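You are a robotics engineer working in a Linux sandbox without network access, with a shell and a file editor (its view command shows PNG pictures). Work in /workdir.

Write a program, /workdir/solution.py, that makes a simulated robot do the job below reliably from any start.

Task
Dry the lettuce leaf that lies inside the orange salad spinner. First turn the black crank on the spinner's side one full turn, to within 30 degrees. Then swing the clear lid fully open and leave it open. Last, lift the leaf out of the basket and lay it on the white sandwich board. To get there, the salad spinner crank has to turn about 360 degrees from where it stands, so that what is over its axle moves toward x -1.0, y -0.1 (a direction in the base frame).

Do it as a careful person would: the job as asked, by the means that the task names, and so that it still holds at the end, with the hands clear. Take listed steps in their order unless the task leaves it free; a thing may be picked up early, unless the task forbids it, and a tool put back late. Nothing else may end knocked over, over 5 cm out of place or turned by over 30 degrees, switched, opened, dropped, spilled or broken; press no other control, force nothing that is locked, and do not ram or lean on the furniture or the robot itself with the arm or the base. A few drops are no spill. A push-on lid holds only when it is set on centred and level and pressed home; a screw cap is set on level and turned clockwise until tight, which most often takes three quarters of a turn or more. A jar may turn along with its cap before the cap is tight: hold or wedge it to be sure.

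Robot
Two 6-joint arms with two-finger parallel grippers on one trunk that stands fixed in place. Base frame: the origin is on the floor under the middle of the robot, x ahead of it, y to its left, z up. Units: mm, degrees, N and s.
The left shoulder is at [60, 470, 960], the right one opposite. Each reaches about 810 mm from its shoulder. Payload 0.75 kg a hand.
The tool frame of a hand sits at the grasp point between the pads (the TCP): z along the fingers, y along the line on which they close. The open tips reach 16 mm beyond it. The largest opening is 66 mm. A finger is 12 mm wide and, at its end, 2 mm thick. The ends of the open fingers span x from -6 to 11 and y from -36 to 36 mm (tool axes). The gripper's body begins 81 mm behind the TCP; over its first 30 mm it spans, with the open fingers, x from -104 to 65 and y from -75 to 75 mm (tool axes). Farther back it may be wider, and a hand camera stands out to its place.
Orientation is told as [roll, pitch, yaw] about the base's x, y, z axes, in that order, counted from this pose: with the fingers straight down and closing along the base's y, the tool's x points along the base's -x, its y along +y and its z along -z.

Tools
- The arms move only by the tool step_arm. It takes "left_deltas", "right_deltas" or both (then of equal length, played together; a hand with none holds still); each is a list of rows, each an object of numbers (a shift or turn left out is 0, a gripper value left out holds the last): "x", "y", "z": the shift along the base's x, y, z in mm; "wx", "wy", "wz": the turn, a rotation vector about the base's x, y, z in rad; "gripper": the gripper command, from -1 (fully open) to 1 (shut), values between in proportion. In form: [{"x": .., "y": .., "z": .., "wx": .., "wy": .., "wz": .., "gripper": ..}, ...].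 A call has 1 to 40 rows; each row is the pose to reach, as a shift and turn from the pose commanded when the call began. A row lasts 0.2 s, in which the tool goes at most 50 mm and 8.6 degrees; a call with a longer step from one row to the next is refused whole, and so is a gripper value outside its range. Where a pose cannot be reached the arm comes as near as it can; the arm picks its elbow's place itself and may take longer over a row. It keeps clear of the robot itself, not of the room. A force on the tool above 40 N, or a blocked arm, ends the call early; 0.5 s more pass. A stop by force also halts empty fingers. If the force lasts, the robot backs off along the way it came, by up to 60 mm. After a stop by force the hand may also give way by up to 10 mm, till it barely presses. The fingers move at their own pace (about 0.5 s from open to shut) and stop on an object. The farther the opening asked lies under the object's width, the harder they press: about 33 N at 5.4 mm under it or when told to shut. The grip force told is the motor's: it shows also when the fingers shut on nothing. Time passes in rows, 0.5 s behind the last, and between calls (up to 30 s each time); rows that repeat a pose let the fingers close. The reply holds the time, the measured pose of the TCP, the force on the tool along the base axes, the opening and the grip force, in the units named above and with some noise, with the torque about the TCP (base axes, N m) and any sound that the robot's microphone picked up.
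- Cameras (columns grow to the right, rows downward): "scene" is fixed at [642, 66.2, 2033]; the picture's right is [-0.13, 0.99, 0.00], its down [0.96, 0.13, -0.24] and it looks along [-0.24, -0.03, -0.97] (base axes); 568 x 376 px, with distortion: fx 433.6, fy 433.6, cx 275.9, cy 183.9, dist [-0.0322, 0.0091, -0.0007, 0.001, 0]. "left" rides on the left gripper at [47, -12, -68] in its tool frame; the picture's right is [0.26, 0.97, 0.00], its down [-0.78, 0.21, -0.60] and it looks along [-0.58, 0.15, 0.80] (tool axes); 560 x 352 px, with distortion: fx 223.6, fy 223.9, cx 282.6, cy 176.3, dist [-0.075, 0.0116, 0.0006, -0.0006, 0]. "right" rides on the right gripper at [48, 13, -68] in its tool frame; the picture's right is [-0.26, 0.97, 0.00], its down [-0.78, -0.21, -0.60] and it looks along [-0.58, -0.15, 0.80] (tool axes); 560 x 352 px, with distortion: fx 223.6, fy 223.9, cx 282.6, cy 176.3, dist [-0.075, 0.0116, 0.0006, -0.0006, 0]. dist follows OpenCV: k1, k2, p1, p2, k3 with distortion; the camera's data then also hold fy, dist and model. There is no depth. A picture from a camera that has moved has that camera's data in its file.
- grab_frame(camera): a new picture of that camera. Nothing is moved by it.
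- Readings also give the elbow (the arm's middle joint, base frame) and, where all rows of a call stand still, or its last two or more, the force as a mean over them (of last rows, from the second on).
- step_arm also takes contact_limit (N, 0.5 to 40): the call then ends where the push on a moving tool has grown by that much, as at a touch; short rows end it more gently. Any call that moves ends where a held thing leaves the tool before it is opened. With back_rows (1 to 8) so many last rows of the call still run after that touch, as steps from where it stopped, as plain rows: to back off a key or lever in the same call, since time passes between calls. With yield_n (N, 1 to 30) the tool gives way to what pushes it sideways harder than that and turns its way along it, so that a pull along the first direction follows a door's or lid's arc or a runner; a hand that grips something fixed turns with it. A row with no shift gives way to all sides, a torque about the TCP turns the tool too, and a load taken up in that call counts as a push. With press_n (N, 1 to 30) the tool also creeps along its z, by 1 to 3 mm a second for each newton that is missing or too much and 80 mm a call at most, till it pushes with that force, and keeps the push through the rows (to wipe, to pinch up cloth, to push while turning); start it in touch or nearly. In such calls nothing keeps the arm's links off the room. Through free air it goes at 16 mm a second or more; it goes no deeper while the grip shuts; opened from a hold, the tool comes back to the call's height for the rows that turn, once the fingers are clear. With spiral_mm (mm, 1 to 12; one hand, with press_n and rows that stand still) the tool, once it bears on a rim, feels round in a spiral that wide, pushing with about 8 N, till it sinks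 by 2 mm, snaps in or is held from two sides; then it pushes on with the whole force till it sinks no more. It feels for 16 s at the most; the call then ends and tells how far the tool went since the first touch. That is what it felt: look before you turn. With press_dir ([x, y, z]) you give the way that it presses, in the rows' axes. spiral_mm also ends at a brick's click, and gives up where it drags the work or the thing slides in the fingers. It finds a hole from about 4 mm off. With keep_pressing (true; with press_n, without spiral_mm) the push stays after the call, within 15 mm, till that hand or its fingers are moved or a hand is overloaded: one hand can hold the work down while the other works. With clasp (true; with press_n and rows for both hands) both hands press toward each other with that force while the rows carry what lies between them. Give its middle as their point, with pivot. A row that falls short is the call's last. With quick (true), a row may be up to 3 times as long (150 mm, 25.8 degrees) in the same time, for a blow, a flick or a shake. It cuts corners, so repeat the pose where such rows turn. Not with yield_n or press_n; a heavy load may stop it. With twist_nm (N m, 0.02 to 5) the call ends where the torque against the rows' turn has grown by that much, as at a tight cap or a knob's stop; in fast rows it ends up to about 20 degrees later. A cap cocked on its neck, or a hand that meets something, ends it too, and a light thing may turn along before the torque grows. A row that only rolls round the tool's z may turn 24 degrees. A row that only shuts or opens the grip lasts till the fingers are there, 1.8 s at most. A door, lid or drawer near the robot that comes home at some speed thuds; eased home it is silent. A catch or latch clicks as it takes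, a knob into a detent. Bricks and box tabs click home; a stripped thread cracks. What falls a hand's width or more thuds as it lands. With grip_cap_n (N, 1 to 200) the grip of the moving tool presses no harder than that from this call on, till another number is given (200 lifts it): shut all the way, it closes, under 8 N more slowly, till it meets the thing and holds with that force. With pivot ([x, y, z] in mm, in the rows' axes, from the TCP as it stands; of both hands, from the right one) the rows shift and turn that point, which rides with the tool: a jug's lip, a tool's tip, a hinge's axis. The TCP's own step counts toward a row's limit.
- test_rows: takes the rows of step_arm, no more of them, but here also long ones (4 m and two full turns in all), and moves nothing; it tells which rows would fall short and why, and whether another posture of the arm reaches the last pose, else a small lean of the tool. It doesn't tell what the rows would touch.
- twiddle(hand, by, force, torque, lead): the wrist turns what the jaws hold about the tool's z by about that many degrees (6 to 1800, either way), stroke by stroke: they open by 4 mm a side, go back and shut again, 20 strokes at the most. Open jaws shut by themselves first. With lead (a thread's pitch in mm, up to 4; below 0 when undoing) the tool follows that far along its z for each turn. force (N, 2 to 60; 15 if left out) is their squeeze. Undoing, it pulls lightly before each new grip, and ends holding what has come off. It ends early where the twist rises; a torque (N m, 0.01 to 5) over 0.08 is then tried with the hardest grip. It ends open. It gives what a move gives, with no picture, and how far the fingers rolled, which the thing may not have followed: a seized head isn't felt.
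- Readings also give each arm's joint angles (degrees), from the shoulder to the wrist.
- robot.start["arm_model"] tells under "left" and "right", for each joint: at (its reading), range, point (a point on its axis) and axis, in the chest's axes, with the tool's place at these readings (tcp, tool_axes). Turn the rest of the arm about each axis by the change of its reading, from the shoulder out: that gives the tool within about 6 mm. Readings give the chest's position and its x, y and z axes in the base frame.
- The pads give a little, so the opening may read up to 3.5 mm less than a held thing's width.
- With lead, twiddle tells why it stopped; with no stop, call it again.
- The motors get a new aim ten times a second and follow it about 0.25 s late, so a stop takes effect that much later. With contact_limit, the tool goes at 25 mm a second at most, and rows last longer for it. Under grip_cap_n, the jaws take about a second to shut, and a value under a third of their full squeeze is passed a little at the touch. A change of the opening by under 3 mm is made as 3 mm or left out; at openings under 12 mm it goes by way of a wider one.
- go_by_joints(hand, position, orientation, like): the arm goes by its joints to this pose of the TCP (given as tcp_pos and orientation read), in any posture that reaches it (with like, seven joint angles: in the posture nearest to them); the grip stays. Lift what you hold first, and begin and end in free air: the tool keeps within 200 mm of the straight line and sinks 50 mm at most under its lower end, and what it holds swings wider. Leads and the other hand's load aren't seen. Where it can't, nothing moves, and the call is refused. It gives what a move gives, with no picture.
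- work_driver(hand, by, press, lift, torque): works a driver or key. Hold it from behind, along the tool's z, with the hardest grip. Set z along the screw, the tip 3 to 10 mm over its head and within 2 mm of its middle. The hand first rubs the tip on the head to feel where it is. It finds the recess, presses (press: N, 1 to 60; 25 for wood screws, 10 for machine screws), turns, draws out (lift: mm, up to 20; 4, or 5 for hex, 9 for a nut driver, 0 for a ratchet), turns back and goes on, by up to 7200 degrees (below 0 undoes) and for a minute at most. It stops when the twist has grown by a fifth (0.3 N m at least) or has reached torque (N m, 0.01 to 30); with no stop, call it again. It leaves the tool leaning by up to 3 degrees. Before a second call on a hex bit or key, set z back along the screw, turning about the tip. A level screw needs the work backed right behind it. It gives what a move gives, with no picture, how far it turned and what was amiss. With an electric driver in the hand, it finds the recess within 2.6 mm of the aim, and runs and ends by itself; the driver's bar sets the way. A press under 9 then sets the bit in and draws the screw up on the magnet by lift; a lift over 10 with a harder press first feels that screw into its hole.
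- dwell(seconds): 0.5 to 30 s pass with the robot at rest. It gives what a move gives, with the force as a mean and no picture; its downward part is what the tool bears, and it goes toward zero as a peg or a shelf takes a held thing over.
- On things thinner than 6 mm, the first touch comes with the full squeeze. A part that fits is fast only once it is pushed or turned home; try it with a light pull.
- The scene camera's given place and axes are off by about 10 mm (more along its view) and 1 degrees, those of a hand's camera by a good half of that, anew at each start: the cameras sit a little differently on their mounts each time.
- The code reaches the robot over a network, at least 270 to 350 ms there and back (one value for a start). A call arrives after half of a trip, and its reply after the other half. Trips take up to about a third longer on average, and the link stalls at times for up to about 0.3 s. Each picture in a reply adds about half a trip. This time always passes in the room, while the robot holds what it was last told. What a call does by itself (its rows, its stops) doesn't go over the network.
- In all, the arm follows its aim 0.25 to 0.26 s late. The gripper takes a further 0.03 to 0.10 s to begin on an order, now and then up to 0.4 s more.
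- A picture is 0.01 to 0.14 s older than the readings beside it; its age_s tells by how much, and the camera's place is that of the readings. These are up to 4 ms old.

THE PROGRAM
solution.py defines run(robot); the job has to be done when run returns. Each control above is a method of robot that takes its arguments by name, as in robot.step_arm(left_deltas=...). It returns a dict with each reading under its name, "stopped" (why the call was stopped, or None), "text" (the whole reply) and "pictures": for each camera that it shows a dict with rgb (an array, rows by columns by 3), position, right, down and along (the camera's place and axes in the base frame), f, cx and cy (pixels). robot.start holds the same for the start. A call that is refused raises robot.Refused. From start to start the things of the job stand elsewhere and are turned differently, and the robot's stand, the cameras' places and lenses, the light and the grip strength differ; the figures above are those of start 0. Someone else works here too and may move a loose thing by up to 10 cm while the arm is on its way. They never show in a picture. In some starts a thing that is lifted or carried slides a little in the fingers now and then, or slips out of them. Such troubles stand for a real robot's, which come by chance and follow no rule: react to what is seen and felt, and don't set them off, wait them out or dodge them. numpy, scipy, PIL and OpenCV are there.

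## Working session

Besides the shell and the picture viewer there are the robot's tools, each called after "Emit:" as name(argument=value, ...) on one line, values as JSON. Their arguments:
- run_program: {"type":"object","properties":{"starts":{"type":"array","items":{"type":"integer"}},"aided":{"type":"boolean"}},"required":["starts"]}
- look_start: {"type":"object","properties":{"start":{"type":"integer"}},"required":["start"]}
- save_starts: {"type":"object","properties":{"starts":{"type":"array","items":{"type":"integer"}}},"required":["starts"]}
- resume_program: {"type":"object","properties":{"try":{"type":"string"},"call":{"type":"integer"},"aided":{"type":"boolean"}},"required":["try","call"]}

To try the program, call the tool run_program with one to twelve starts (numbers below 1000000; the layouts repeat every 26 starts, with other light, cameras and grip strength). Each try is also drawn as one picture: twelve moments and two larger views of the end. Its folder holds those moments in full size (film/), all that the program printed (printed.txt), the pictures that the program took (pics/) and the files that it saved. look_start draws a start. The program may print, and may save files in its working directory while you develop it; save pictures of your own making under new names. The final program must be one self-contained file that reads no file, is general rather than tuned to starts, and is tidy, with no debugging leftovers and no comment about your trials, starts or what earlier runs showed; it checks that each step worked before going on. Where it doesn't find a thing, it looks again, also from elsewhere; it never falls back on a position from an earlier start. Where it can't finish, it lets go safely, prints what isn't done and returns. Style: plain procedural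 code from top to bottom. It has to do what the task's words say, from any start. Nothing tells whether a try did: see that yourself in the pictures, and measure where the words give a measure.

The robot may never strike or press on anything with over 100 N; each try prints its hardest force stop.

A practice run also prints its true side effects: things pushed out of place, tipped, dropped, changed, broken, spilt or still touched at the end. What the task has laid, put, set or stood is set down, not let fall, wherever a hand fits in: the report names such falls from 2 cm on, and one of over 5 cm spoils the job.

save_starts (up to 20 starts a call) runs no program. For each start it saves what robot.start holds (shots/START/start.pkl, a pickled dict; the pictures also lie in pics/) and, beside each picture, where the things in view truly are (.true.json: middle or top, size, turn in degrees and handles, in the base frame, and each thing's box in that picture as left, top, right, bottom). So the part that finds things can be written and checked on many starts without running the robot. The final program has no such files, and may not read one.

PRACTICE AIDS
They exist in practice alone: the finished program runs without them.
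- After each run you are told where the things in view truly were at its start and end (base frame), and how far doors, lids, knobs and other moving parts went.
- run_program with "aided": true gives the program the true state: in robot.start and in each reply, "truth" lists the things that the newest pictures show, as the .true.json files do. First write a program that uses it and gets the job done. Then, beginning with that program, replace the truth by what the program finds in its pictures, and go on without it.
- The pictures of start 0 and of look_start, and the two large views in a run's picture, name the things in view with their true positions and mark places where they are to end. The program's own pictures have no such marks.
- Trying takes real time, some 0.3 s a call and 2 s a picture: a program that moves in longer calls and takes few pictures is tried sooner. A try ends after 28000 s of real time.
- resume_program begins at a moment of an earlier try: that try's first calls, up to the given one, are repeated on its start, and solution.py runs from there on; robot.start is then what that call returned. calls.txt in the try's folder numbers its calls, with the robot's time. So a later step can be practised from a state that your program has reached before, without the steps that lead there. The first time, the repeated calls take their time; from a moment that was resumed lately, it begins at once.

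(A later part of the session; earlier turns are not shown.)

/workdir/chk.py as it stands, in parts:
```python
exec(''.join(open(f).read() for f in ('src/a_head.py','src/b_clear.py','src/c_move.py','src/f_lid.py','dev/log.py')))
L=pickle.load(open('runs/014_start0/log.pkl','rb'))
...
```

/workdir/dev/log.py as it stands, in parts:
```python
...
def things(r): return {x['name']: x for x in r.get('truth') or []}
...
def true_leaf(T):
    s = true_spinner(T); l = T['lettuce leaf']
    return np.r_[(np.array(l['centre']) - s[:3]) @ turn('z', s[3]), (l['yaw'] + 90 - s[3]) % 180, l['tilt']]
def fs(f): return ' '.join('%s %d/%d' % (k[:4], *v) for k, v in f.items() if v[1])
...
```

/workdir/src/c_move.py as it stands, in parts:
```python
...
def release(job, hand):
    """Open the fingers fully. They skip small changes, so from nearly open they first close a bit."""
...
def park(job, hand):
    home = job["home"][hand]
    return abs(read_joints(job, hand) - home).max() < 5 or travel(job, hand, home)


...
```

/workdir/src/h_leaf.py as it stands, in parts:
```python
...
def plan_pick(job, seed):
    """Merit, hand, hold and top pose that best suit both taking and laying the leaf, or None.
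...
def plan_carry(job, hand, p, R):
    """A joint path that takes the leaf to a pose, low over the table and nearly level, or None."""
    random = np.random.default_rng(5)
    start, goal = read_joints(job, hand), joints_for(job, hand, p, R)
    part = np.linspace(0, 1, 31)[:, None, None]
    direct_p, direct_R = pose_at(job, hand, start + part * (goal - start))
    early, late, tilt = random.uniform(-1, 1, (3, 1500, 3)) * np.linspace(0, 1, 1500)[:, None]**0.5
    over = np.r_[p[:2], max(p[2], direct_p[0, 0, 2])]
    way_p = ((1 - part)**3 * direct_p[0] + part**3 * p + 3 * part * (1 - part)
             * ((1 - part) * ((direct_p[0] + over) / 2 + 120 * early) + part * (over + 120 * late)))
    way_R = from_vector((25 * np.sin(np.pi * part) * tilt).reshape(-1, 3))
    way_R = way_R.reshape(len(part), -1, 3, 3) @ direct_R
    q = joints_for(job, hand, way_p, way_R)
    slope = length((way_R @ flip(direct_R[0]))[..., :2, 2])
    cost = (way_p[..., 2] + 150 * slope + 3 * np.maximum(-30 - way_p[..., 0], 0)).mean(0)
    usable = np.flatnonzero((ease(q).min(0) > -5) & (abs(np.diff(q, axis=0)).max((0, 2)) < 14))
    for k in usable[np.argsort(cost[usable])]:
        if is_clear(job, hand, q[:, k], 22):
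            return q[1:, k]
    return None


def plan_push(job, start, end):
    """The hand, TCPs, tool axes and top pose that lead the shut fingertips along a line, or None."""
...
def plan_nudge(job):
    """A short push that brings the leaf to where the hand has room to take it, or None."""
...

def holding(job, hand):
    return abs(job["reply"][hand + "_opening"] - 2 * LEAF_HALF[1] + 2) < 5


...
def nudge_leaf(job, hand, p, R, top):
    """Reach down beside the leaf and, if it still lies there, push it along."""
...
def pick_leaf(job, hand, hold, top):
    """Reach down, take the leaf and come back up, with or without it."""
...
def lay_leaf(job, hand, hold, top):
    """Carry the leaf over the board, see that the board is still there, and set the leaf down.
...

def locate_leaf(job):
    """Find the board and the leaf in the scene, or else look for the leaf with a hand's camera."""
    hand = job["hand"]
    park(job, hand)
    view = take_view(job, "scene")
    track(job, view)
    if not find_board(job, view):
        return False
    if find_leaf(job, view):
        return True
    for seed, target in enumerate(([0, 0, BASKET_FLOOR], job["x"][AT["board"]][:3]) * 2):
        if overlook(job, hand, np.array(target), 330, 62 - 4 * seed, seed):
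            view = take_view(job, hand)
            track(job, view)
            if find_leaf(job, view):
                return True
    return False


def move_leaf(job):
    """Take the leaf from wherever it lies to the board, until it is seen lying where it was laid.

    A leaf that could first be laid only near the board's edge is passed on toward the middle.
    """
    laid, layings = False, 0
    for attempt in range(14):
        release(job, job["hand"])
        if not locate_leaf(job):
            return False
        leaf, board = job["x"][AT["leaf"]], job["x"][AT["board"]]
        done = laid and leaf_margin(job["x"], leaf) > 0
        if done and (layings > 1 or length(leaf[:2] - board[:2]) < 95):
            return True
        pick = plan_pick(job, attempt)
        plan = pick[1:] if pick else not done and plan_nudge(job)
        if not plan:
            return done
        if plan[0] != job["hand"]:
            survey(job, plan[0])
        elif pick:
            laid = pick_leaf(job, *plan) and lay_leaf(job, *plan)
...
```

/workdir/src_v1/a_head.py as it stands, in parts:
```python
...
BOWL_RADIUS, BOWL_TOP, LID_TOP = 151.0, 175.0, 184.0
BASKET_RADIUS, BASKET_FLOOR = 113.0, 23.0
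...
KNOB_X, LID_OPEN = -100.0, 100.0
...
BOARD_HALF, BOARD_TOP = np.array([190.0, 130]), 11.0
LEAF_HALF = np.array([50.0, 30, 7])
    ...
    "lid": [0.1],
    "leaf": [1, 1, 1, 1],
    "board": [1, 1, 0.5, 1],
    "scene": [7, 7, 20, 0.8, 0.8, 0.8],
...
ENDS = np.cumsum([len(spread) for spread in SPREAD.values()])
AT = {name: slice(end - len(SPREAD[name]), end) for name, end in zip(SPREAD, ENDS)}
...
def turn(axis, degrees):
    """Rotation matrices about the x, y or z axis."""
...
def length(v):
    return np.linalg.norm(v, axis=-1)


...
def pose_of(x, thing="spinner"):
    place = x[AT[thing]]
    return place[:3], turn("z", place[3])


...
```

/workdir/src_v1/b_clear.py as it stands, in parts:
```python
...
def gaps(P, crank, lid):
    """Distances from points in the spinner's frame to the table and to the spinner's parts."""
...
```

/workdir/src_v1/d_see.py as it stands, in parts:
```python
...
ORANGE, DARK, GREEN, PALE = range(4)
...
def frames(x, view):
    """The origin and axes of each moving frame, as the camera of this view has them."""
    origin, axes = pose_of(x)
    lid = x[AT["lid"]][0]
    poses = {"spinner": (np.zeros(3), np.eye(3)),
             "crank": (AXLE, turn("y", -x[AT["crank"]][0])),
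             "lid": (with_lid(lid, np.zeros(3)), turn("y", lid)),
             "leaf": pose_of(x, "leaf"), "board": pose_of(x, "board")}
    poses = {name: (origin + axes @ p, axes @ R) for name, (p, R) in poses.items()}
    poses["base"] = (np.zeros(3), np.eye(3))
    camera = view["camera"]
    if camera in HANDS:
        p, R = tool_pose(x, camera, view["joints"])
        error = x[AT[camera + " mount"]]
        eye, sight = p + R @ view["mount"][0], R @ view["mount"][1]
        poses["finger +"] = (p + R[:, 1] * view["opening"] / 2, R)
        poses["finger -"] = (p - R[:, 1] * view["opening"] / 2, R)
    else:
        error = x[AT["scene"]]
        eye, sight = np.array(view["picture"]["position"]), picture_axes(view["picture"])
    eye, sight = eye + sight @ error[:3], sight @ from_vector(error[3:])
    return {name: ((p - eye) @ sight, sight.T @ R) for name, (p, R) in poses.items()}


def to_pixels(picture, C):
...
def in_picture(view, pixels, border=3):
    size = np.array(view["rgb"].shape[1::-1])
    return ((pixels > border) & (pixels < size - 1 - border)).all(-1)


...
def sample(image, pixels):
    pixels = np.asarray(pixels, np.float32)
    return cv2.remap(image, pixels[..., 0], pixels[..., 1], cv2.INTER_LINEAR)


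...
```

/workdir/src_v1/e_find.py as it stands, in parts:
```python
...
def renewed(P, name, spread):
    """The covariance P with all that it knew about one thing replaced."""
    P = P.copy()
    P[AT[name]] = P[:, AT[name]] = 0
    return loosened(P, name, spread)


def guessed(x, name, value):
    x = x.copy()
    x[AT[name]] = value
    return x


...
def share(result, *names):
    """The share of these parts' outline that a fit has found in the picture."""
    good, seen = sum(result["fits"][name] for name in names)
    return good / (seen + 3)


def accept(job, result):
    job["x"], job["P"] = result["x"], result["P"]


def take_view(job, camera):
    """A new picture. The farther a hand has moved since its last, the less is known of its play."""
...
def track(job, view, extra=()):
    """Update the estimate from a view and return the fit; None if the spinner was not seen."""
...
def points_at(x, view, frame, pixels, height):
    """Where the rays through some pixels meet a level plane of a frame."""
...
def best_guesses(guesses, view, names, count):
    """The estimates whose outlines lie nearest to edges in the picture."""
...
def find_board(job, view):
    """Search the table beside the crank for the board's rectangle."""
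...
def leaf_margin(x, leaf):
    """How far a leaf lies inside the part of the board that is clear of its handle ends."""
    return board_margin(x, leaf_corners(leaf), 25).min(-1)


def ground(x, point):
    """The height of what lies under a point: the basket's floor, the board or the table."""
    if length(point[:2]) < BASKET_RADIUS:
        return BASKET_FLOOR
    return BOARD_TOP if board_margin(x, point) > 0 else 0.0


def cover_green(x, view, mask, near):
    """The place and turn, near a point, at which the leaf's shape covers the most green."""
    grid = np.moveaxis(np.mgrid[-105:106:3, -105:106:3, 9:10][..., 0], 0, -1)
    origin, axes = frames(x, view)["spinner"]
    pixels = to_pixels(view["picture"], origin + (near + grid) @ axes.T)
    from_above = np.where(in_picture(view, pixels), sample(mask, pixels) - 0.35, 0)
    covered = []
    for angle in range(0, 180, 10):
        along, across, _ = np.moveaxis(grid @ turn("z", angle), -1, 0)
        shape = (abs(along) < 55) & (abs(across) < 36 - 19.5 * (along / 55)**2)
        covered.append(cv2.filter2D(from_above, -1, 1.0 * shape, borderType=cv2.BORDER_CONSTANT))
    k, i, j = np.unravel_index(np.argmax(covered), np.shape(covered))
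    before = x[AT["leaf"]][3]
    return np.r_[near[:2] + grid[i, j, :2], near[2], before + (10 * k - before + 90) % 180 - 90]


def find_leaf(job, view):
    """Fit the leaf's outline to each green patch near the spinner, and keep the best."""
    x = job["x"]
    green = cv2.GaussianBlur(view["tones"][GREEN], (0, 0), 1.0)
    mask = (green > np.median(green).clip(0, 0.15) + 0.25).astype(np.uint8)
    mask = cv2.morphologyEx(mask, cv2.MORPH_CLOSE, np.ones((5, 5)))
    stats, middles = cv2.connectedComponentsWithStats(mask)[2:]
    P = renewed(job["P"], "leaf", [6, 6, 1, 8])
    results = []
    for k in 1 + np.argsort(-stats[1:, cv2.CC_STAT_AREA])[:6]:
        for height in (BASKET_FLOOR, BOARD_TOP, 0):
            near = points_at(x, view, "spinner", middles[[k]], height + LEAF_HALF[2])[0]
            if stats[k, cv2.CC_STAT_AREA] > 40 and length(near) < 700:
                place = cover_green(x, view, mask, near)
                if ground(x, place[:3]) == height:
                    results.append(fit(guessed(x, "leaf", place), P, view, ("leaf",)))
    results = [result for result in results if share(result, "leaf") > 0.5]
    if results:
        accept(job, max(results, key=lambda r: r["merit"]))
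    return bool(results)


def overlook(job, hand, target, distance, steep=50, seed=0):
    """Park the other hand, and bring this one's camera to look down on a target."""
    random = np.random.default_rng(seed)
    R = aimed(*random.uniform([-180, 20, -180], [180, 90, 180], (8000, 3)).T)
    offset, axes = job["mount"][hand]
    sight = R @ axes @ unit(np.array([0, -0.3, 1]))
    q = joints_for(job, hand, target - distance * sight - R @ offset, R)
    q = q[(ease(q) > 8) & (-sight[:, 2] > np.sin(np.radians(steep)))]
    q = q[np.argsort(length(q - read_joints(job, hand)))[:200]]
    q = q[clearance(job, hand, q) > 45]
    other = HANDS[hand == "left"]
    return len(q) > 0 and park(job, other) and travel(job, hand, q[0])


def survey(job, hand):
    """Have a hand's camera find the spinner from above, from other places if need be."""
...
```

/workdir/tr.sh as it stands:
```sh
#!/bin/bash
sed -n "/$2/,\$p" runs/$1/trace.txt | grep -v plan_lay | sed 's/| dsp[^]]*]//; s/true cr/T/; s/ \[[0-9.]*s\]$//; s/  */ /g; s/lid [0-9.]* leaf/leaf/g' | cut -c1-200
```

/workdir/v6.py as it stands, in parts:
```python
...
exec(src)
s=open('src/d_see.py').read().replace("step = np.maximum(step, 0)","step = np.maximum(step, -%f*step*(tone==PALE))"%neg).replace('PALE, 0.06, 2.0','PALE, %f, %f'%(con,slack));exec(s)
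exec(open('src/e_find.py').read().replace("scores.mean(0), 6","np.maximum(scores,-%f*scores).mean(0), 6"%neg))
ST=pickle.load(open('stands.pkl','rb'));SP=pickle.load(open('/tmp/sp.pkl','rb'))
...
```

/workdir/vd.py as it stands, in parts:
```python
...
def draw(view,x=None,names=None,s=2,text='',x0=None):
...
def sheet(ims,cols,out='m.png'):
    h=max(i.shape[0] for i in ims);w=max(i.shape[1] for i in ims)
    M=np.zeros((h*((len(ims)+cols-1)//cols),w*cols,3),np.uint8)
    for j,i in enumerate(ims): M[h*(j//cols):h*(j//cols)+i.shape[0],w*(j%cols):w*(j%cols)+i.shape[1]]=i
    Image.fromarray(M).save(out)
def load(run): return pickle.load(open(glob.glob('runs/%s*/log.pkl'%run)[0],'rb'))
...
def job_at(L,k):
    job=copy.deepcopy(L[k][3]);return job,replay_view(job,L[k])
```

Emit:
run_program(starts=[20,21,22,23,24,1], aided=true)

```text
start 20: the program ran to its end; ended at 374 s after 171 calls; force stops 0; side effects: none; picture: runs/023_start20/film.png
truly, at the start (base frame, mm): salad spinner crank middle [486.0, -30.0, 939.0], turned to -0.0 degrees (shut 0.0, open 360.0); salad spinner lid middle [463.0, 178.0, 931.0], turned to -0.0 degrees (shut 0.0, open 100.0); lettuce leaf middle [471.0, 124.0, 781.0], turned 5.0 degrees; board top [477.0, -147.0, 762.0], turned 5.0 degrees; tomato middle [286.0, 372.0, 776.0], turned 5.0 degrees
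truly, at the end (base frame, mm): salad spinner crank middle [485.0, -30.0, 939.0], turned to 360.1 degrees (shut 0.0, open 360.0); salad spinner lid middle [647.0, 195.0, 1096.0], turned to 98.9 degrees (shut 0.0, open 100.0); lettuce leaf middle [386.0, -134.0, 769.0], turned 14.0 degrees; board top [477.0, -147.0, 762.0], turned 5.0 degrees; tomato middle [286.0, 372.0, 776.0], turned 5.0 degrees
truly, parts that move: salad spinner crank turns from 0 (shut) to 360 (open) degrees: -0 at the start, -0 to 360.2 on the way, 360.1 at the end; salad spinner lid turns from 0 (shut) to 100 (open) degrees: -0 at the start, -0 to 98.9 on the way, 98.9 at the end; salad spinner basket turns from 0 (shut) to 360 (open) degrees: -0 at the start, -0 to 1801.2 on the way, 1800.7 at the end
[call] TEST DROP at [ -7.6 -26.3 102.6]
#103 t226 glide(left,9) -> False  at [ -9.9 -25.7 102.8] F [10.1, -6.3, -5.6] [0.0s]
#103 t226 pick_leaf(left) -> False   [1.2s]
[call] TEST DROP at [  5.7 -24.3 160.4]
[call 121] heard: thud
#122 t266 glide(left,9) -> False  at [  6.1 -23.6 162.6] F [1.5, -0.6, -7.2] [0.0s]
#122 t266 pick_leaf(left) -> False   [1.5s]
[call] TEST DROP at [  9.1 -22.3 218.6]
[call 145] heard: thud
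#146 t315 glide(left,9) -> False  at [ 10.2 -21.9 221.9] F [5.6, -4.4, -3.4] [0.0s]
Done.

start 21: the program ran to its end; ended at 517 s after 236 calls; force stops 0; side effects: none; picture: runs/023_start21/film.png
truly, at the start (base frame, mm): salad spinner crank middle [492.0, -52.0, 932.0], turned to -0.0 degrees (shut 0.0, open 360.0); salad spinner lid middle [484.0, 157.0, 924.0], turned to -0.0 degrees (shut 0.0, open 100.0); lettuce leaf middle [489.0, 102.0, 774.0], turned 1.0 degrees; board top [475.0, -168.0, 755.0], turned 1.0 degrees; tomato middle [323.0, 363.0, 769.0], turned 1.0 degrees
truly, at the end (base frame, mm): salad spinner crank middle [496.0, -53.0, 932.0], turned to 356.9 degrees (shut 0.0, open 360.0); salad spinner lid middle [671.0, 161.0, 1088.0], turned to 99.7 degrees (shut 0.0, open 100.0); lettuce leaf middle [445.0, -196.0, 762.0], turned 19.0 degrees; board top [475.0, -168.0, 755.0], turned 1.0 degrees; tomato middle [323.0, 363.0, 769.0], turned 1.0 degrees
truly, parts that move: salad spinner crank turns from 0 (shut) to 360 (open) degrees: -0 at the start, -1.5 to 356.9 on the way, 356.9 at the end; salad spinner lid turns from 0 (shut) to 100 (open) degrees: -0 at the start, -0 to 99.7 on the way, 99.7 at the end; salad spinner basket turns from 0 (shut) to 360 (open) degrees: -0 at the start, -7.3 to 1784.5 on the way, 1784.4 at the end
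[call] TEST DROP at [ 12.1 -15.1 144.8]
[call 102] heard: thud
#103 t221 glide(left,9) -> False  at [ 11.1 -14.8 145.1] F [-8.7, 4.4, -0.6] [0.0s]
#103 t221 pick_leaf(left) -> False   [1.2s]
#112 t242 straddle_leaf(left) -> False   [0.2s]
#114 t248 pick_leaf(left) -> False   [0.6s]
#123 t270 find_leaf(left) -> False  cr 356.5 lid 100.5 leaf [ 32.  -15.2  30.   77.9] | dsp [ 2.  -1.5  0.  -0
[call] TEST DROP at [ -59.5 -228.8  237.9]
[call 145] heard: thud
#146 t326 carry_leaf(left) -> False   [0.2s]
Done.

start 22: the program ran to its end; ended at 259 s after 117 calls; force stops 0; side effects: leaf on the floor; leaf was dropped, not set down; lettuce leaf was let fall 98 cm into its place; picture: runs/023_start22/film.png
truly, at the start (base frame, mm): salad spinner crank middle [469.0, -5.0, 935.0], turned to -0.0 degrees (shut 0.0, open 360.0); salad spinner lid middle [447.0, 203.0, 927.0], turned to -0.0 degrees (shut 0.0, open 100.0); lettuce leaf middle [455.0, 149.0, 777.0], turned 5.0 degrees; board top [459.0, -122.0, 758.0], turned 5.0 degrees; tomato middle [272.0, 398.0, 772.0], turned 5.0 degrees
truly, at the end (base frame, mm): salad spinner crank middle [467.0, -5.0, 935.0], turned to 360.6 degrees (shut 0.0, open 360.0); salad spinner lid middle [631.0, 218.0, 1092.0], turned to 98.6 degrees (shut 0.0, open 100.0); lettuce leaf middle [150.0, -279.0, 4.0], turned 85.0 degrees; board top [459.0, -122.0, 758.0], turned 5.0 degrees; tomato middle [272.0, 398.0, 772.0], turned 5.0 degrees
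truly, parts that move: salad spinner crank turns from 0 (shut) to 360 (open) degrees: -0 at the start, -0 to 360.6 on the way, 360.6 at the end; salad spinner lid turns from 0 (shut) to 100 (open) degrees: -0 at the start, -0 to 98.6 on the way, 98.6 at the end; salad spinner basket turns from 0 (shut) to 360 (open) degrees: -0 at the start, -0.1 to 1803.1 on the way, 1802.9 at the end
[call] TEST DROP at [ -26.8 -173.3  275.7]
[call 104] heard: thud
[call 105] heard: thud, thud
#105 t234 carry_leaf(left) -> False   [0.4s]
#105 t234 lay_leaf(left) -> False   [0.4s]
#108 t239 find_leaf(scene) -> False  cr 360.8 lid 98.6 leaf [  2.3 -56.   30.1 -87.2] | dsp [ 6.5 -0.4  1.8 -0
#110 t244 find_leaf(left) -> False  cr 360.8 lid 98.6 leaf [  2.7 -56.1  30.1 -87.1] | dsp [ 6.2 -0.3  1.6 -0.
#112 t247 find_leaf(left) -> False  cr 360.8 lid 98.6 leaf [  2.6 -56.   30.1 -87.2] | dsp [ 6.2 -0.3  1.6 -0.
#114 t250 find_leaf(left) -> False  cr 360.8 lid 98.6 leaf [  2.4 -56.   30.1 -87.2] | dsp [ 6.1 -0.3  1.5 -0.
#116 t253 find_leaf(left) -> False  cr 360.8 lid 98.6 leaf [  2.4 -56.   30.1 -87.3] | dsp [ 6.1 -0.3  1.5 -0.
Not done: laying the leaf on the board, seeing that the lid has stayed open

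start 23: the program ran to its end; ended at 380 s after 174 calls; force stops 0; side effects: leaf was dropped, not set down; lettuce leaf was let fall 5 cm into its place; picture: runs/023_start23/film.png
truly, at the start (base frame, mm): salad spinner crank middle [538.0, -1.0, 932.0], turned to -0.0 degrees (shut 0.0, open 360.0); salad spinner lid middle [523.0, 208.0, 924.0], turned to -0.0 degrees (shut 0.0, open 100.0); lettuce leaf middle [529.0, 153.0, 774.0], turned 3.0 degrees; board top [525.0, -118.0, 755.0], turned 3.0 degrees; tomato middle [354.0, 408.0, 769.0], turned 3.0 degrees
truly, at the end (base frame, mm): salad spinner crank middle [538.0, -2.0, 932.0], turned to 358.8 degrees (shut 0.0, open 360.0); salad spinner lid middle [710.0, 217.0, 1088.0], turned to 99.5 degrees (shut 0.0, open 100.0); lettuce leaf middle [522.0, -123.0, 762.0], turned 7.0 degrees; board top [525.0, -118.0, 755.0], turned 3.0 degrees; tomato middle [354.0, 408.0, 769.0], turned 3.0 degrees
truly, parts that move: salad spinner crank turns from 0 (shut) to 360 (open) degrees: -0 at the start, -0 to 358.8 on the way, 358.8 at the end; salad spinner lid turns from 0 (shut) to 100 (open) degrees: -0 at the start, -0 to 99.5 on the way, 99.5 at the end; salad spinner basket turns from 0 (shut) to 360 (open) degrees: -0 at the start, -0 to 1794 on the way, 1793.9 at the end
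[call] TEST DROP at [ -79.9 -250.1  208.3]
[call 100] heard: thud
#101 t230 carry_leaf(left) -> False   [0.2s]
#101 t230 lay_leaf(left) -> False   [0.3s]
#112 t256 track(right) -> None  cr 358.7 lid 99.8 leaf [ -72.5 -262.5   18.   -68.4] | dsp [-2.9  5.5  0.3  0.
[call] TEST DROP at [ -38.7 -308.6   81.2]
#128 t283 carry_leaf(right) -> False   [0.1s]
#128 t283 lay_leaf(right) -> False   [0.1s]
#134 t297 track(right) -> None  cr 358.7 lid 99.8 leaf [ -43.7 -295.8   18.   -72.5] | dsp [-2.9  5.5  0.3  0.
[call] TEST DROP at [ -10.2 -382.4   60.9]
Done.

start 24: the program ran to its end; ended at 399 s after 192 calls; force stops 0; side effects: leaf was dropped, not set down; lettuce leaf was let fall 13 cm into its place; picture: runs/023_start24/film.png
truly, at the start (base frame, mm): salad spinner crank middle [446.0, -791.0, 947.0], turned to -0.0 degrees (shut 0.0, open 360.0); salad spinner lid middle [449.0, -583.0, 939.0], turned to -0.0 degrees (shut 0.0, open 100.0); lettuce leaf middle [451.0, -637.0, 789.0], turned -2.0 degrees; board top [422.0, -907.0, 770.0], turned -2.0 degrees; tomato middle [299.0, -368.0, 784.0], turned -2.0 degrees; salad spinner basket middle [453.0, -583.0, 815.0], turned to -0.0 degrees (shut 0.0, open 360.0); salad spinner middle [465.0, -596.0, 853.0], turned -92.0 degrees
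truly, at the end (base frame, mm): salad spinner crank middle [445.0, -792.0, 947.0], turned to 359.8 degrees (shut 0.0, open 360.0); salad spinner lid middle [638.0, -589.0, 1103.0], turned to 100.0 degrees (shut 0.0, open 100.0); lettuce leaf middle [358.0, -937.0, 777.0], turned -1.0 degrees; board top [422.0, -907.0, 770.0], turned -2.0 degrees; tomato middle [299.0, -368.0, 784.0], turned -2.0 degrees; salad spinner basket middle [452.0, -583.0, 815.0], turned to 1799.0 degrees (shut 0.0, open 360.0); salad spinner middle [465.0, -596.0, 853.0], turned -92.0 degrees
truly, parts that move: salad spinner crank turns from 0 (shut) to 360 (open) degrees: -0 at the start, -0 to 359.9 on the way, 359.8 at the end; salad spinner lid turns from 0 (shut) to 100 (open) degrees: -0 at the start, -0 to 100 on the way, 100 at the end; salad spinner basket turns from 0 (shut) to 360 (open) degrees: -0 at the start, -0 to 1799.6 on the way, 1799 at the end
[call] TEST DROP at [ -81.8 -323.5  166.5]
[call 113] heard: thud
#114 t240 carry_leaf(right) -> False   [0.8s]
#114 t240 lay_leaf(right) -> False   [0.8s]
[call] TEST DROP at [ -50.7 -335.9   70.2]
#137 t285 carry_leaf(right) -> False   [0.1s]
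#137 t285 lay_leaf(right) -> False   [0.1s]
#143 t302 track(right) -> None  cr 359.5 lid 100.7 leaf [ -49.2 -345.6   18.   107. ] | dsp [ 1.  -3.3  2.  -0
[call] TEST DROP at [ -20.6 -351.8   72.3]
#159 t331 carry_leaf(right) -> False   [0.1s]
Done.

start 1: the program ran to its end; ended at 430 s after 189 calls; force stops 0; side effects: leaf was dropped, not set down; picture: runs/023_start1/film.png
truly, at the start (base frame, mm): salad spinner crank middle [499.0, 84.0, 937.0], turned to -0.0 degrees (shut 0.0, open 360.0); salad spinner lid middle [510.0, 292.0, 929.0], turned to -0.0 degrees (shut 0.0, open 100.0); lettuce leaf middle [510.0, 237.0, 779.0], turned -4.0 degrees; board top [483.0, -36.0, 760.0], turned -4.0 degrees; tomato middle [368.0, 512.0, 775.0], turned -4.0 degrees; salad spinner basket middle [513.0, 292.0, 805.0], turned to -0.0 degrees (shut 0.0, open 360.0)
truly, at the end (base frame, mm): salad spinner crank middle [498.0, 82.0, 937.0], turned to 357.4 degrees (shut 0.0, open 360.0); salad spinner lid middle [695.0, 275.0, 1094.0], turned to 99.2 degrees (shut 0.0, open 100.0); lettuce leaf middle [454.0, -31.0, 767.0], turned 71.0 degrees; board top [483.0, -36.0, 760.0], turned -4.0 degrees; tomato middle [368.0, 512.0, 775.0], turned -4.0 degrees; salad spinner basket middle [513.0, 291.0, 805.0], turned to 1786.8 degrees (shut 0.0, open 360.0)
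truly, parts that move: salad spinner crank turns from 0 (shut) to 360 (open) degrees: -0 at the start, -0 to 357.6 on the way, 357.4 at the end; salad spinner lid turns from 0 (shut) to 100 (open) degrees: -0 at the start, -0 to 99.2 on the way, 99.2 at the end; salad spinner basket turns from 0 (shut) to 360 (open) degrees: -0 at the start, -0 to 1788.1 on the way, 1786.8 at the end
[call] TEST DROP at [  9.8 -56.5 253.9]
[call 104] heard: thud
#105 t233 carry_leaf(left) -> False   [0.6s]
#105 t233 lay_leaf(left) -> False   [0.6s]
[call] TEST DROP at [ -7.3 -18.7 196.1]
[call 139] heard: thud
#140 t318 glide(left,9) -> False  at [ -6.2 -17.9 200.1] F [9.5, -2.6, -3.3] [0.0s]
#140 t318 pick_leaf(left) -> False   [0.9s]
[call] TEST DROP at [-13.7 -25.5 184.5]
[call 163] heard: thud
Done.
```

```bash
cd /workdir && python3 - <<'E'
def rep(f,a,b):
    s=open(f).read();assert s.count(a)==1,(f,a,s.count(a));open(f,'w').write(s.replace(a,b))
rep('src/h_leaf.py','''    cost = (way_p[..., 2] + 150 * slope + 3 * np.maximum(-30 - way_p[..., 0], 0)).mean(0)
''','''    x, y, z = np.moveaxis(way_p, -1, 0)
    near_edge, over_crank = np.maximum(-80 - x, 0), np.maximum(80 - abs(x), 0) * (abs(y + 200) < 85)
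    cost = (z + 150 * slope + 3 * near_edge + 3 * over_crank).mean(0)
''')
rep('src/h_leaf.py','''    """A joint path that takes the leaf to a pose, low over the table and nearly level, or None."""
''','''    """A joint path that takes the leaf to a pose, or None.

    It keeps the leaf low and nearly level, and neither near the table's edge nor over the crank.
    """
''')
E
./tr.sh 023_start21 '#103 t221 pick' | grep -v -e travel -e reach_top -e track -e find_board -e locate_ | cut -c1-170 | head -42; grep -h 'find_leaf(scene) -> True' runs/023*/trace.txt | sed 's/.*leaf \[/[/' | awk '{print $NF}' | sort | uniq -c
```

```text
 #103 t221 pick_leaf(left) -> False 
 #104 t223 set_grip(left,66.0) -> 65.8 at [ 10.6 -14.9 145.2] F [-9.4, 3.8, -2.1]
 #106 t229 find_leaf(scene) -> True cr 356.5 leaf [ 6.2 -30. 30. 78.4] T 356.9 leaf [ 4.1 -30. 30. 77.5 0. ]
 #106 t229 plan_pick(1) -> 110.48 left [-12. 180. 30.] 
 #110 t238 glide(left) -> True at [ -0.2 -30.2 227.7] F [-3.1, 2.6, 1.0]
 #111 t242 glide(left,12.0) -> True at [ 3.3 -36.3 70.9] F [6.2, -2.7, 4.9]
 #112 t242 find_leaf(left) -> True cr 356.5 leaf [ 31.6 -19.1 30.1 77.9] T 356.9 leaf [ 30.5 -14.7 30. 77.5 0. ]
 #112 t242 straddle_leaf(left) -> False 
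 #113 t244 glide(left,5) -> True at [ 1.5 -36.4 70.8] F [-8.0, 5.1, 3.2]
 #114 t248 glide(left,9) -> True at [ -0.8 -29.7 227.6] F [-2.6, 0.6, -9.5]
 #114 t248 pick_leaf(left) -> False 
 #116 t252 find_leaf(scene) -> True cr 356.6 leaf [ 32.1 -15.1 30. 77.8] T 356.9 leaf [ 30.5 -14.7 30. 77.5 0. ]
 #116 t252 plan_pick(2) -> None 
 #116 t252 plan_pick(0) -> 107.79 left [ 0. 180. 22.5] 
 #116 t252 plan_pick(0) -> 105.37 left [-12. 180. 22.5] 
 #116 t252 plan_pick(0) -> 64.62 left [-24. 180. 22.5] 
 #116 t252 plan_pick(0) -> None 
 #116 t252 plan_pick(0) -> None 
 #116 t252 plan_pick(0) -> None 
 #116 t252 plan_pick(0) -> None 
 #116 t252 plan_pick(0) -> None 
 #116 t252 plan_pick(0) -> None 
 #116 t252 plan_nudge() -> left [[ 65.6 -21. 44.3]
 [ 33.3 -14.1 44.3]] 
 #120 t262 glide(left) -> True at [ 51.5 -5.7 229.4] F [-17.3, 14.6, -3.9]
 #121 t266 set_grip(left,0) -> 0.0 at [ 52.1 -5.4 229.2] F [-10.9, 8.2, -1.0]
 #122 t270 glide(left) -> True at [ 65.2 -22.7 73.4] F [-13.9, 12.2, 4.5]
 #123 t270 find_leaf(left) -> False cr 356.5 leaf [ 32. -15.2 30. 77.9] T 356.9 leaf [ 30.5 -14.7 30. 77.5 0. ]
 #124 t273 glide(left,4) -> True at [ 67. -22.7 45.3] F [-10.7, 9.9, 4.3]
 #125 t276 glide(left,4) -> True at [ 35.8 -16.6 48.3] F [15.3, -13.8, -5.8]
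 #126 t278 glide(left,8) -> True at [ 65.8 -21.9 71.6] F [-16.6, 14.5, 3.3]
 #127 t281 glide(left) -> True at [ 52.5 -4.6 230.4] F [-1.4, 0.4, -9.7]
 #127 t281 nudge_leaf(left) -> None 
 #128 t283 set_grip(left,66.0) -> 65.8 at [ 52. -4.3 229.9] F [0.6, -0.5, 1.1]
 #130 t287 find_leaf(scene) -> True cr 356.5 leaf [ 8.8 -10.5 30. 76.9] T 356.9 leaf [ 7.6 -10. 30. 75.5 0. ]
 #130 t287 plan_pick(3) -> 107.09 left [-12. 180. 22.5] 
 #134 t296 glide(left) -> True at [-28.4 -31.5 227.9] F [18.7, -12.6, 2.4]
 #135 t300 glide(left,12.0) -> True at [ 8. -20.3 71.8] F [-14.4, 8.6, 4.4]
 #136 t300 find_leaf(left) -> True cr 356.6 leaf [ 8.3 -11.5 30.2 75.2] T 356.9 leaf [ 7.6 -10. 30. 75.5 0. ]
 #137 t303 glide(left,3) -> True at [ 5.3 -19.4 58.2] F [0.9, -1.3, 3.6]
 #138 t303 find_leaf(left) -> True cr 356.6 leaf [ 8.5 -11. 30.2 74.8] T 356.9 leaf [ 7.6 -10. 30. 75.5 0. ]
 #139 t306 glide(left,2) -> True at [ 6.8 -20.7 51.1] F [-13.6, 7.6, 3.9]
     32 [0.1s]
```

```bash
cd /workdir && grep -h 'find_leaf(scene)' runs/023*/trace.txt | sed 's/.*leaf \[/[/; s/\].*//' | awk '{print $NF}' | sort | uniq -c; python3 - <<'E'
exec(open('vd.py').read())
for r in ['019_start0']:
    L=load(r);T={}
    ks=[]
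    for k,e in enumerate(L):
        T.update(things(e[1]))
        if e[0]=='grab_frame' and 'lettuce leaf' in T and T['lettuce leaf']['tilt']>20: ks.append(k);print(k,e[2],true_leaf(T))
    sheet([draw(job_at(L,k)[1],s=1,text=str(k)) for k in ks[:4]],2)
E
```

```text
     32 0.
      1 180.
99 {'camera': 'left'} [ -4.5 -59.9  53.  113.7  89. ]
103 {'camera': 'scene'} [ -4.5 -59.9  53.   27.7  90. ]
105 {'camera': 'left'} [ -4.5 -59.9  53.   27.7  90. ]
107 {'camera': 'left'} [ -4.5 -59.9  53.   27.7  90. ]
109 {'camera': 'left'} [ -4.5 -59.9  53.   27.7  90. ]
```

View /workdir/m.png

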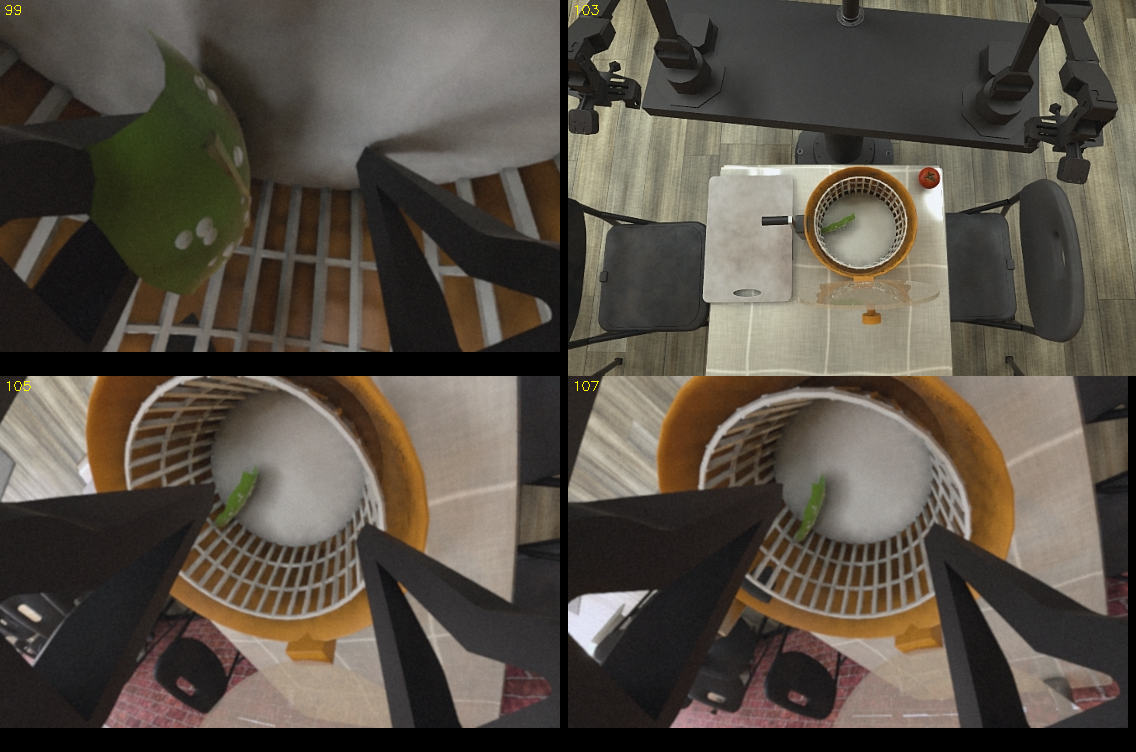

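```bash
cd /workdir && python3 - <<'E'
def rep(f,a,b):
    s=open(f).read();assert s.count(a)==1,(f,a,s.count(a));open(f,'w').write(s.replace(a,b))
def sub(f,a,b,new):
    s=open(f).read();i=s.index(a);j=s.index(b,i) if b else len(s);open(f,'w').write(s[:i]+new+s[j:])
rep('src/a_head.py','"leaf": [1, 1, 1, 1],','"leaf": [1, 1, 1, 1],\n    "roll of the leaf": [0.1],')
rep('src/d_see.py','''    lid = x[AT["lid"]][0]
    poses''','''    lid = x[AT["lid"]][0]
    leaf, leaf_axes = pose_of(x, "leaf")
    poses''')
rep('src/d_see.py','''             "leaf": pose_of(x, "leaf"), "board": pose_of(x, "board")}''','''             "leaf": (leaf, leaf_axes @ turn("x", x[AT["roll of the leaf"]][0])),
             "board": pose_of(x, "board")}''')
e='src/e_find.py'
rep(e,'''def find_leaf(job, view):
    """Fit the leaf's outline to each green patch near the spinner, and keep the best."""
    x = job["x"]
''','''def find_leaf(job, view, on_edge=False):
    """Fit the leaf's outline, either way up, to each green patch near the spinner; keep the best."""
    x = job["x"]
    rolls, middle = ((90, -90), LEAF_HALF[1]) if on_edge else ((0, 180), LEAF_HALF[2])
''')
rep(e,'height + LEAF_HALF[2])[0]','height + middle)[0]')
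rep(e,'''                place = cover_green(x, view, mask, near)
                if ground(x, place[:3]) == height:
                    results.append(fit(guessed(x, "leaf", place), P, view, ("leaf",)))
''','''                guess = guessed(x, "leaf", cover_green(x, view, mask, near))
                results += [fit(guessed(guess, "roll of the leaf", roll), P, view, ("leaf",))
                            for roll in rolls if ground(x, pose_of(guess, "leaf")[0]) == height]
''')
h='src/h_leaf.py'
rep(h,'''def holding(''','''def plan_topple(job):
    """A push that lays a leaf flat which stands on its edge, away from the bowl's wall, or None."""
    leaf, axes = pose_of(job["x"], "leaf")
    ways = np.outer([1, -1], axes[:, 1])
    way = ways[gaps(leaf + 45 * ways, 0, LID_OPEN)["bowl"].argmax()]
    return plan_push(job, *(leaf + [0, 0, 18] + np.outer([-22, 20], way)))


def holding(''')
sub(h,'def locate_leaf',None,'''def locate_leaf(job):
    """Find the board and the leaf in the scene, or else with a hand's camera from above them."""
    hand = job["hand"]
    release(job, hand)
    park(job, hand)
    views, board = [], False
    basket, beside = np.array([0, 0, BASKET_FLOOR]), np.array([0, -BOWL_RADIUS - 180, 0])
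    for seed, target in enumerate((None, basket, beside, basket, beside)):
        if seed == 0 or overlook(job, hand, target, 330, 66 - 4 * seed, seed):
            views.append(take_view(job, hand if seed else "scene"))
            track(job, views[-1])
            board = board or find_board(job, views[-1])
            if board and any(find_leaf(job, view) for view in views[::-1]):
                return True
    return board and any(find_leaf(job, view, True) for view in views[::-1])


def move_leaf(job):
    """Take the leaf from wherever it lies to the board, until it is seen lying where it was laid.

    A leaf that could first be laid only near the board's edge is passed on toward the middle.
    """
    laid, layings, misses = False, 0, 0
    for attempt in range(14):
        if not locate_leaf(job):
            return False
        leaf, board = job["x"][AT["leaf"]], job["x"][AT["board"]]
        flat = abs(abs(job["x"][AT["roll of the leaf"]][0]) - 90) > 45
        done = laid and flat and leaf_margin(job["x"], leaf) > 0
        if done and (layings > 1 or length(leaf[:2] - board[:2]) < 95):
            return True
        pick = flat and misses < 3 and plan_pick(job, attempt)
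        plan = pick[1:] if pick else not done and (plan_nudge(job) if flat else plan_topple(job))
        if not plan:
            return done
        if plan[0] != job["hand"]:
            survey(job, plan[0])
        elif pick:
            laid = pick_leaf(job, *plan) and lay_leaf(job, *plan)
            layings, misses = (layings + 1, 0) if laid else (layings, misses + 1)
        else:
            nudge_leaf(job, *plan)
            laid, misses = False, 0
    return False
''')
E
cat >> vd.py <<'E'
_load=load
def load(run):
    L=_load(run);k=AT['roll of the leaf'].start
    for e in L:
        if e[3] and len(e[3]['x'])<ENDS[-1]:
            e[3]['x']=np.insert(e[3]['x'],k,0);P=np.insert(np.insert(e[3]['P'],k,0,0),k,0,1);P[k,k]=.01;e[3]['P']=P
    return L
E
cat > f1.py <<'E'
exec(open('vd.py').read())
import re
from multiprocessing import Pool
FITS=[];_fit=fit
def fit(*a):
    FITS.append(_fit(*a));return FITS[-1]
def go(d):
    run=d[5:]+'/..'*0;L=load(run+'/../'+run if 0 else run);tr=open(glob.glob('runs/%s*/trace.txt'%run)[0]).read();T={};TT=[];out=[]
    for e in L: T.update(things(e[1]));TT.append(dict(T))
    for m in re.finditer(r'#(\d+) t\d+ find_leaf\((\w+)\) -> (\w+)',tr):
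        k=int(m[1]);job,v=job_at(L,k);FITS.clear()
        if not job['x'][AT['board']].any(): track(job,v);find_board(job,v);FITS.clear()
        ok=find_leaf(job,v);tl=true_leaf(TT[k]);n=len(FITS)
        best=[max([(r['merit'],share(r,'leaf')) for r in FITS if abs(r['x'][10]-a)<9],default=(0,0)) for a in (0,180)]
        oke=None
        if not ok: oke=find_leaf(job,v,True)
        out.append((run,k,m[2],m[3],ok,oke,round(job['x'][10]),np.round(best,2).ravel().tolist(),np.round(job['x'][6:9]-tl[:3]),tl[4]))
    return out
if __name__=='__main__':
    R=sum(Pool(2).map(go,['runs/019_start0']+sorted(glob.glob('runs/021_start[1358]?')+glob.glob('runs/021_start66')+glob.glob('runs/023_start2?'))),[])
    for r in R:
        if r[6]!=0 and r[2]!='scene' or not r[4] or r[3]=='False' or abs(r[8]).max()>5: print(*r)
    H=np.array([r[7] for r in R if r[2]!='scene' and r[4]]);print(len(R),len(H),np.percentile(H[:,0]-H[:,2],[0,5,50]),np.percentile(H[:,1],[0,5,50])*100,np.percentile(H[:,3],[0,5,50])*100,sum(r[6]==180 for r in R if r[2]=='scene'))
E
export OMP_NUM_THREADS=1 OPENBLAS_NUM_THREADS=1; python3 f1.py
```

```text
019_start0 99 left False False False 0 [-0.0, 0.0, -0.0, 0.0] [ 19.   5. -23.] 89.0
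019_start0 103 scene False False False 0 [5.03, 0.18, 5.83, 0.21] [ 19.   5. -23.] 90.0
019_start0 105 left False False False 0 [0, 0, 0, 0] [ 19.   5. -23.] 90.0
019_start0 107 left False False False 0 [0, 0, 0, 0] [ 19.   5. -23.] 90.0
019_start0 109 left False False False 0 [0, 0, 0, 0] [ 19.   5. -23.] 90.0
021_start16 87 scene False False False 0 [8.69, 0.37, 8.28, 0.41] [ -2.  55. -30.] 0.0
021_start34 91 scene True True None 180 [11.43, 0.57, 12.25, 0.57] [-4. 25. -0.] 0.0
021_start34 98 left True True None 180 [25.92, 0.74, 27.31, 0.78] [6. 4. 0.] 0.0
021_start34 103 scene False True None 180 [7.61, 0.48, 12.57, 0.64] [ 1. 26. -0.] 0.0
021_start66 96 scene False True None 180 [6.46, 0.32, 12.44, 0.61] [-10.  21.  -0.] 0.0
023_start21 123 left False False False 0 [15.84, 0.4, 12.6, 0.28] [ 2. -1.  0.] 0.0
023_start22 108 scene False False False 0 [-0.0, 0.0, -0.0, 0.0] [342. 399. 773.] 180.0
023_start22 110 left False False False 0 [0, 0, 0, 0] [342. 399. 773.] 180.0
023_start22 112 left False False False 0 [0, 0, 0, 0] [342. 399. 773.] 180.0
023_start22 114 left False False False 0 [0, 0, 0, 0] [342. 399. 773.] 180.0
023_start22 116 left False False False 0 [0, 0, 0, 0] [342. 399. 773.] 180.0
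141 87 [-1.4 14.4 20.9] [53.  66.6 79. ] [ 2.   7.3 20. ] 7
```

```bash
cd /workdir && python3 - <<'E'
def rep(f,a,b):
    s=open(f).read();assert s.count(a)==1,(f,a,s.count(a));open(f,'w').write(s.replace(a,b))
def sub(f,a,b,new):
    s=open(f).read();i=s.index(a);j=s.index(b,i) if b else len(s);open(f,'w').write(s[:i]+new+s[j:])
e='src/e_find.py'
sub(e,'def cover_green','def overlook','''def lying_guesses(x, view, mask, near):
    """Estimates, either way up, whose flat leaf covers the most green near a point."""
    grid = np.moveaxis(np.mgrid[-105:106:3, -105:106:3, 9:10][..., 0], 0, -1)
    origin, axes = frames(x, view)["spinner"]
    pixels = to_pixels(view["picture"], origin + (near + grid) @ axes.T)
    from_above = np.where(in_picture(view, pixels), sample(mask, pixels) - 0.35, 0)
    covered = []
    for angle in range(0, 180, 10):
        along, across, _ = np.moveaxis(grid @ turn("z", angle), -1, 0)
        shape = (abs(along) < 55) & (abs(across) < 36 - 19.5 * (along / 55)**2)
        covered.append(cv2.filter2D(from_above, -1, 1.0 * shape, borderType=cv2.BORDER_CONSTANT))
    k, i, j = np.unravel_index(np.argmax(covered), np.shape(covered))
    before = x[AT["leaf"]][3]
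    angle = before + (10 * k - before + 90) % 180 - 90
    x = guessed(x, "leaf", np.r_[near[:2] + grid[i, j, :2], near[2], angle])
    return [guessed(x, "roll of the leaf", roll) for roll in (0, 180)]


def standing_guesses(x, view, near):
    """Estimates whose leaf stands on a long edge at a point, turned to suit the picture."""
    x = guessed(x, "roll of the leaf", 90)
    turned = [guessed(x, "leaf", np.r_[near, angle]) for angle in range(0, 360, 10)]
    return best_guesses(turned, view, ("leaf",), 4)


def find_leaf(job, view, needed=0.5, lying=True):
    """Fit the leaf's outline to each green patch near the spinner, and keep the best."""
    x = job["x"]
    green = cv2.GaussianBlur(view["tones"][GREEN], (0, 0), 1.0)
    mask = (green > np.median(green).clip(0, 0.15) + 0.25).astype(np.uint8)
    mask = cv2.morphologyEx(mask, cv2.MORPH_CLOSE, np.ones((5, 5)))
    stats, middles = cv2.connectedComponentsWithStats(mask)[2:]
    P = renewed(job["P"], "leaf", [6, 6, 1, 8])
    results = []
    for k in 1 + np.argsort(-stats[1:, cv2.CC_STAT_AREA])[:6]:
        for height in (BASKET_FLOOR, BOARD_TOP, 0):
            level = height + LEAF_HALF[2 if lying else 1]
            near = points_at(x, view, "spinner", middles[[k]], level)[0]
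            if stats[k, cv2.CC_STAT_AREA] < 40 or length(near) > 700:
                continue
            guesses = lying_guesses(x, view, mask, near) if lying else standing_guesses(x, view, near)
            results += [fit(guess, P, view, ("leaf",)) for guess in guesses
                        if ground(x, pose_of(guess, "leaf")[0]) == height]
    results = [result for result in results if share(result, "leaf") > needed]
    if results:
        accept(job, max(results, key=lambda r: r["merit"]))
    return bool(results)


''')
h='src/h_leaf.py'
rep(h,'''            if board and any(find_leaf(job, view) for view in views[::-1]):
                return True
    return board and any(find_leaf(job, view, True) for view in views[::-1])
''','''            if board and any(find_leaf(job, view, 0.68) for view in views[::-1]):
                return True
    return board and any(find_leaf(job, view, 0.5, lying)
                         for lying in (True, False) for view in views[::-1])
''')
E
sed -i "s/^    H=np.array/    print(sorted((max(r[7][1::2]),int(abs(r[8]).max())) for r in R if r[2]=='scene' and r[4])[:20])\n    H=np.array/" f1.py
export OMP_NUM_THREADS=1 OPENBLAS_NUM_THREADS=1; python3 f1.py
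```

```text
019_start0 99 left False False False 0 [-0.0, 0.0, -0.0, 0.0] [ 19.   5. -23.] 89.0
019_start0 103 scene False False False 0 [5.03, 0.18, 5.83, 0.21] [ 19.   5. -23.] 90.0
019_start0 105 left False False False 0 [0, 0, 0, 0] [ 19.   5. -23.] 90.0
019_start0 107 left False False False 0 [0, 0, 0, 0] [ 19.   5. -23.] 90.0
019_start0 109 left False False False 0 [0, 0, 0, 0] [ 19.   5. -23.] 90.0
021_start16 87 scene False False False 0 [8.69, 0.37, 8.28, 0.41] [ -2.  55. -30.] 0.0
021_start34 91 scene True True None 180 [11.43, 0.57, 12.25, 0.57] [-4. 25. -0.] 0.0
021_start34 98 left True True None 180 [25.92, 0.74, 27.31, 0.78] [6. 4. 0.] 0.0
021_start34 103 scene False True None 180 [7.61, 0.48, 12.57, 0.64] [ 1. 26. -0.] 0.0
021_start66 96 scene False True None 180 [6.46, 0.32, 12.44, 0.61] [-10.  21.  -0.] 0.0
023_start21 123 left False False False 0 [15.84, 0.4, 12.6, 0.28] [ 2. -1.  0.] 0.0
023_start22 108 scene False False False 0 [-0.0, 0.0, -0.0, 0.0] [342. 399. 773.] 180.0
023_start22 110 left False False False 0 [0, 0, 0, 0] [342. 399. 773.] 180.0
023_start22 112 left False False False 0 [0, 0, 0, 0] [342. 399. 773.] 180.0
023_start22 114 left False False False 0 [0, 0, 0, 0] [342. 399. 773.] 180.0
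023_start22 116 left False False False 0 [0, 0, 0, 0] [342. 399. 773.] 180.0
[(0.57, 25), (0.61, 21), (0.64, 26), (0.72, 1), (0.73, 1), (0.74, 4), (0.8, 1), (0.81, 1), (0.82, 3), (0.83, 2), (0.85, 1), (0.85, 1), (0.86, 1), (0.86, 1), (0.86, 1), (0.87, 2), (0.87, 2), (0.88, 1), (0.88, 1), (0.88, 2)]
141 87 [-1.4 14.4 20.9] [53.  66.6 79. ] [ 2.   7.3 20. ] 7
```

```bash
cd /workdir && cat > f2.py <<'E'
exec(open('vd.py').read())
FITS=[];_fit=fit
def fit(*a):
    FITS.append(_fit(*a));return FITS[-1]
L=load('019_start0');ims=[]
for k in (103,105,107,109):
    job,v=job_at(L,k);track(job,v);FITS.clear();print(k,find_leaf(job,v,.5,False),[(r['x'][6:11].round(),round(r['merit'],1),fs(r['fits'])) for r in FITS])
    g=cv2.GaussianBlur(v['tones'][GREEN],(0,0),1.);print('  green max',g.max(),np.median(g))
    c=np.unravel_index(g.argmax(),g.shape)
    im=draw(v,max(FITS,key=lambda r:r['merit'])['x'] if FITS else None,('leaf',),4)
    ims.append(im[max(0,c[0]*4-160):c[0]*4+160,max(0,c[1]*4-160):c[1]*4+160])
sheet(ims,4)
E
python3 f2.py
```

```text
103 True [(array([-16., -64.,  53., 114.,  90.]), np.float64(19.7), 'leaf 23/26'), (array([ -5., -59.,  53., 293.,  90.]), np.float64(20.5), 'leaf 24/26'), (array([-16., -64.,  53., 116.,  90.]), np.float64(18.4), 'leaf 21/24'), (array([ -5., -59.,  53., 295.,  90.]), np.float64(21.1), 'leaf 25/26')]
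  green max 0.4800036 0.0018862208
105 True [(array([ -6., -57.,  53., 295.,  90.]), np.float64(28.7), 'leaf 41/48'), (array([ -6., -58.,  53., 293.,  90.]), np.float64(23.1), 'leaf 35/48'), (array([-18., -58.,  53., 112.,  90.]), np.float64(18.8), 'leaf 27/53'), (array([-15., -62.,  53., 122.,  90.]), np.float64(18.7), 'leaf 26/48')]
  green max 0.5822739 -0.16330424
107 True [(array([ -6., -55.,  53., 293.,  90.]), np.float64(23.8), 'leaf 36/48'), (array([-17., -54.,  53., 110.,  90.]), np.float64(18.0), 'leaf 26/49'), (array([-17., -55.,  53., 112.,  90.]), np.float64(19.8), 'leaf 28/51'), (array([-17., -56.,  53., 121.,  90.]), np.float64(13.8), 'leaf 19/47')]
  green max 0.56281775 -0.17113699
109 False []
  green max 0.027675724 -0.10087892
```

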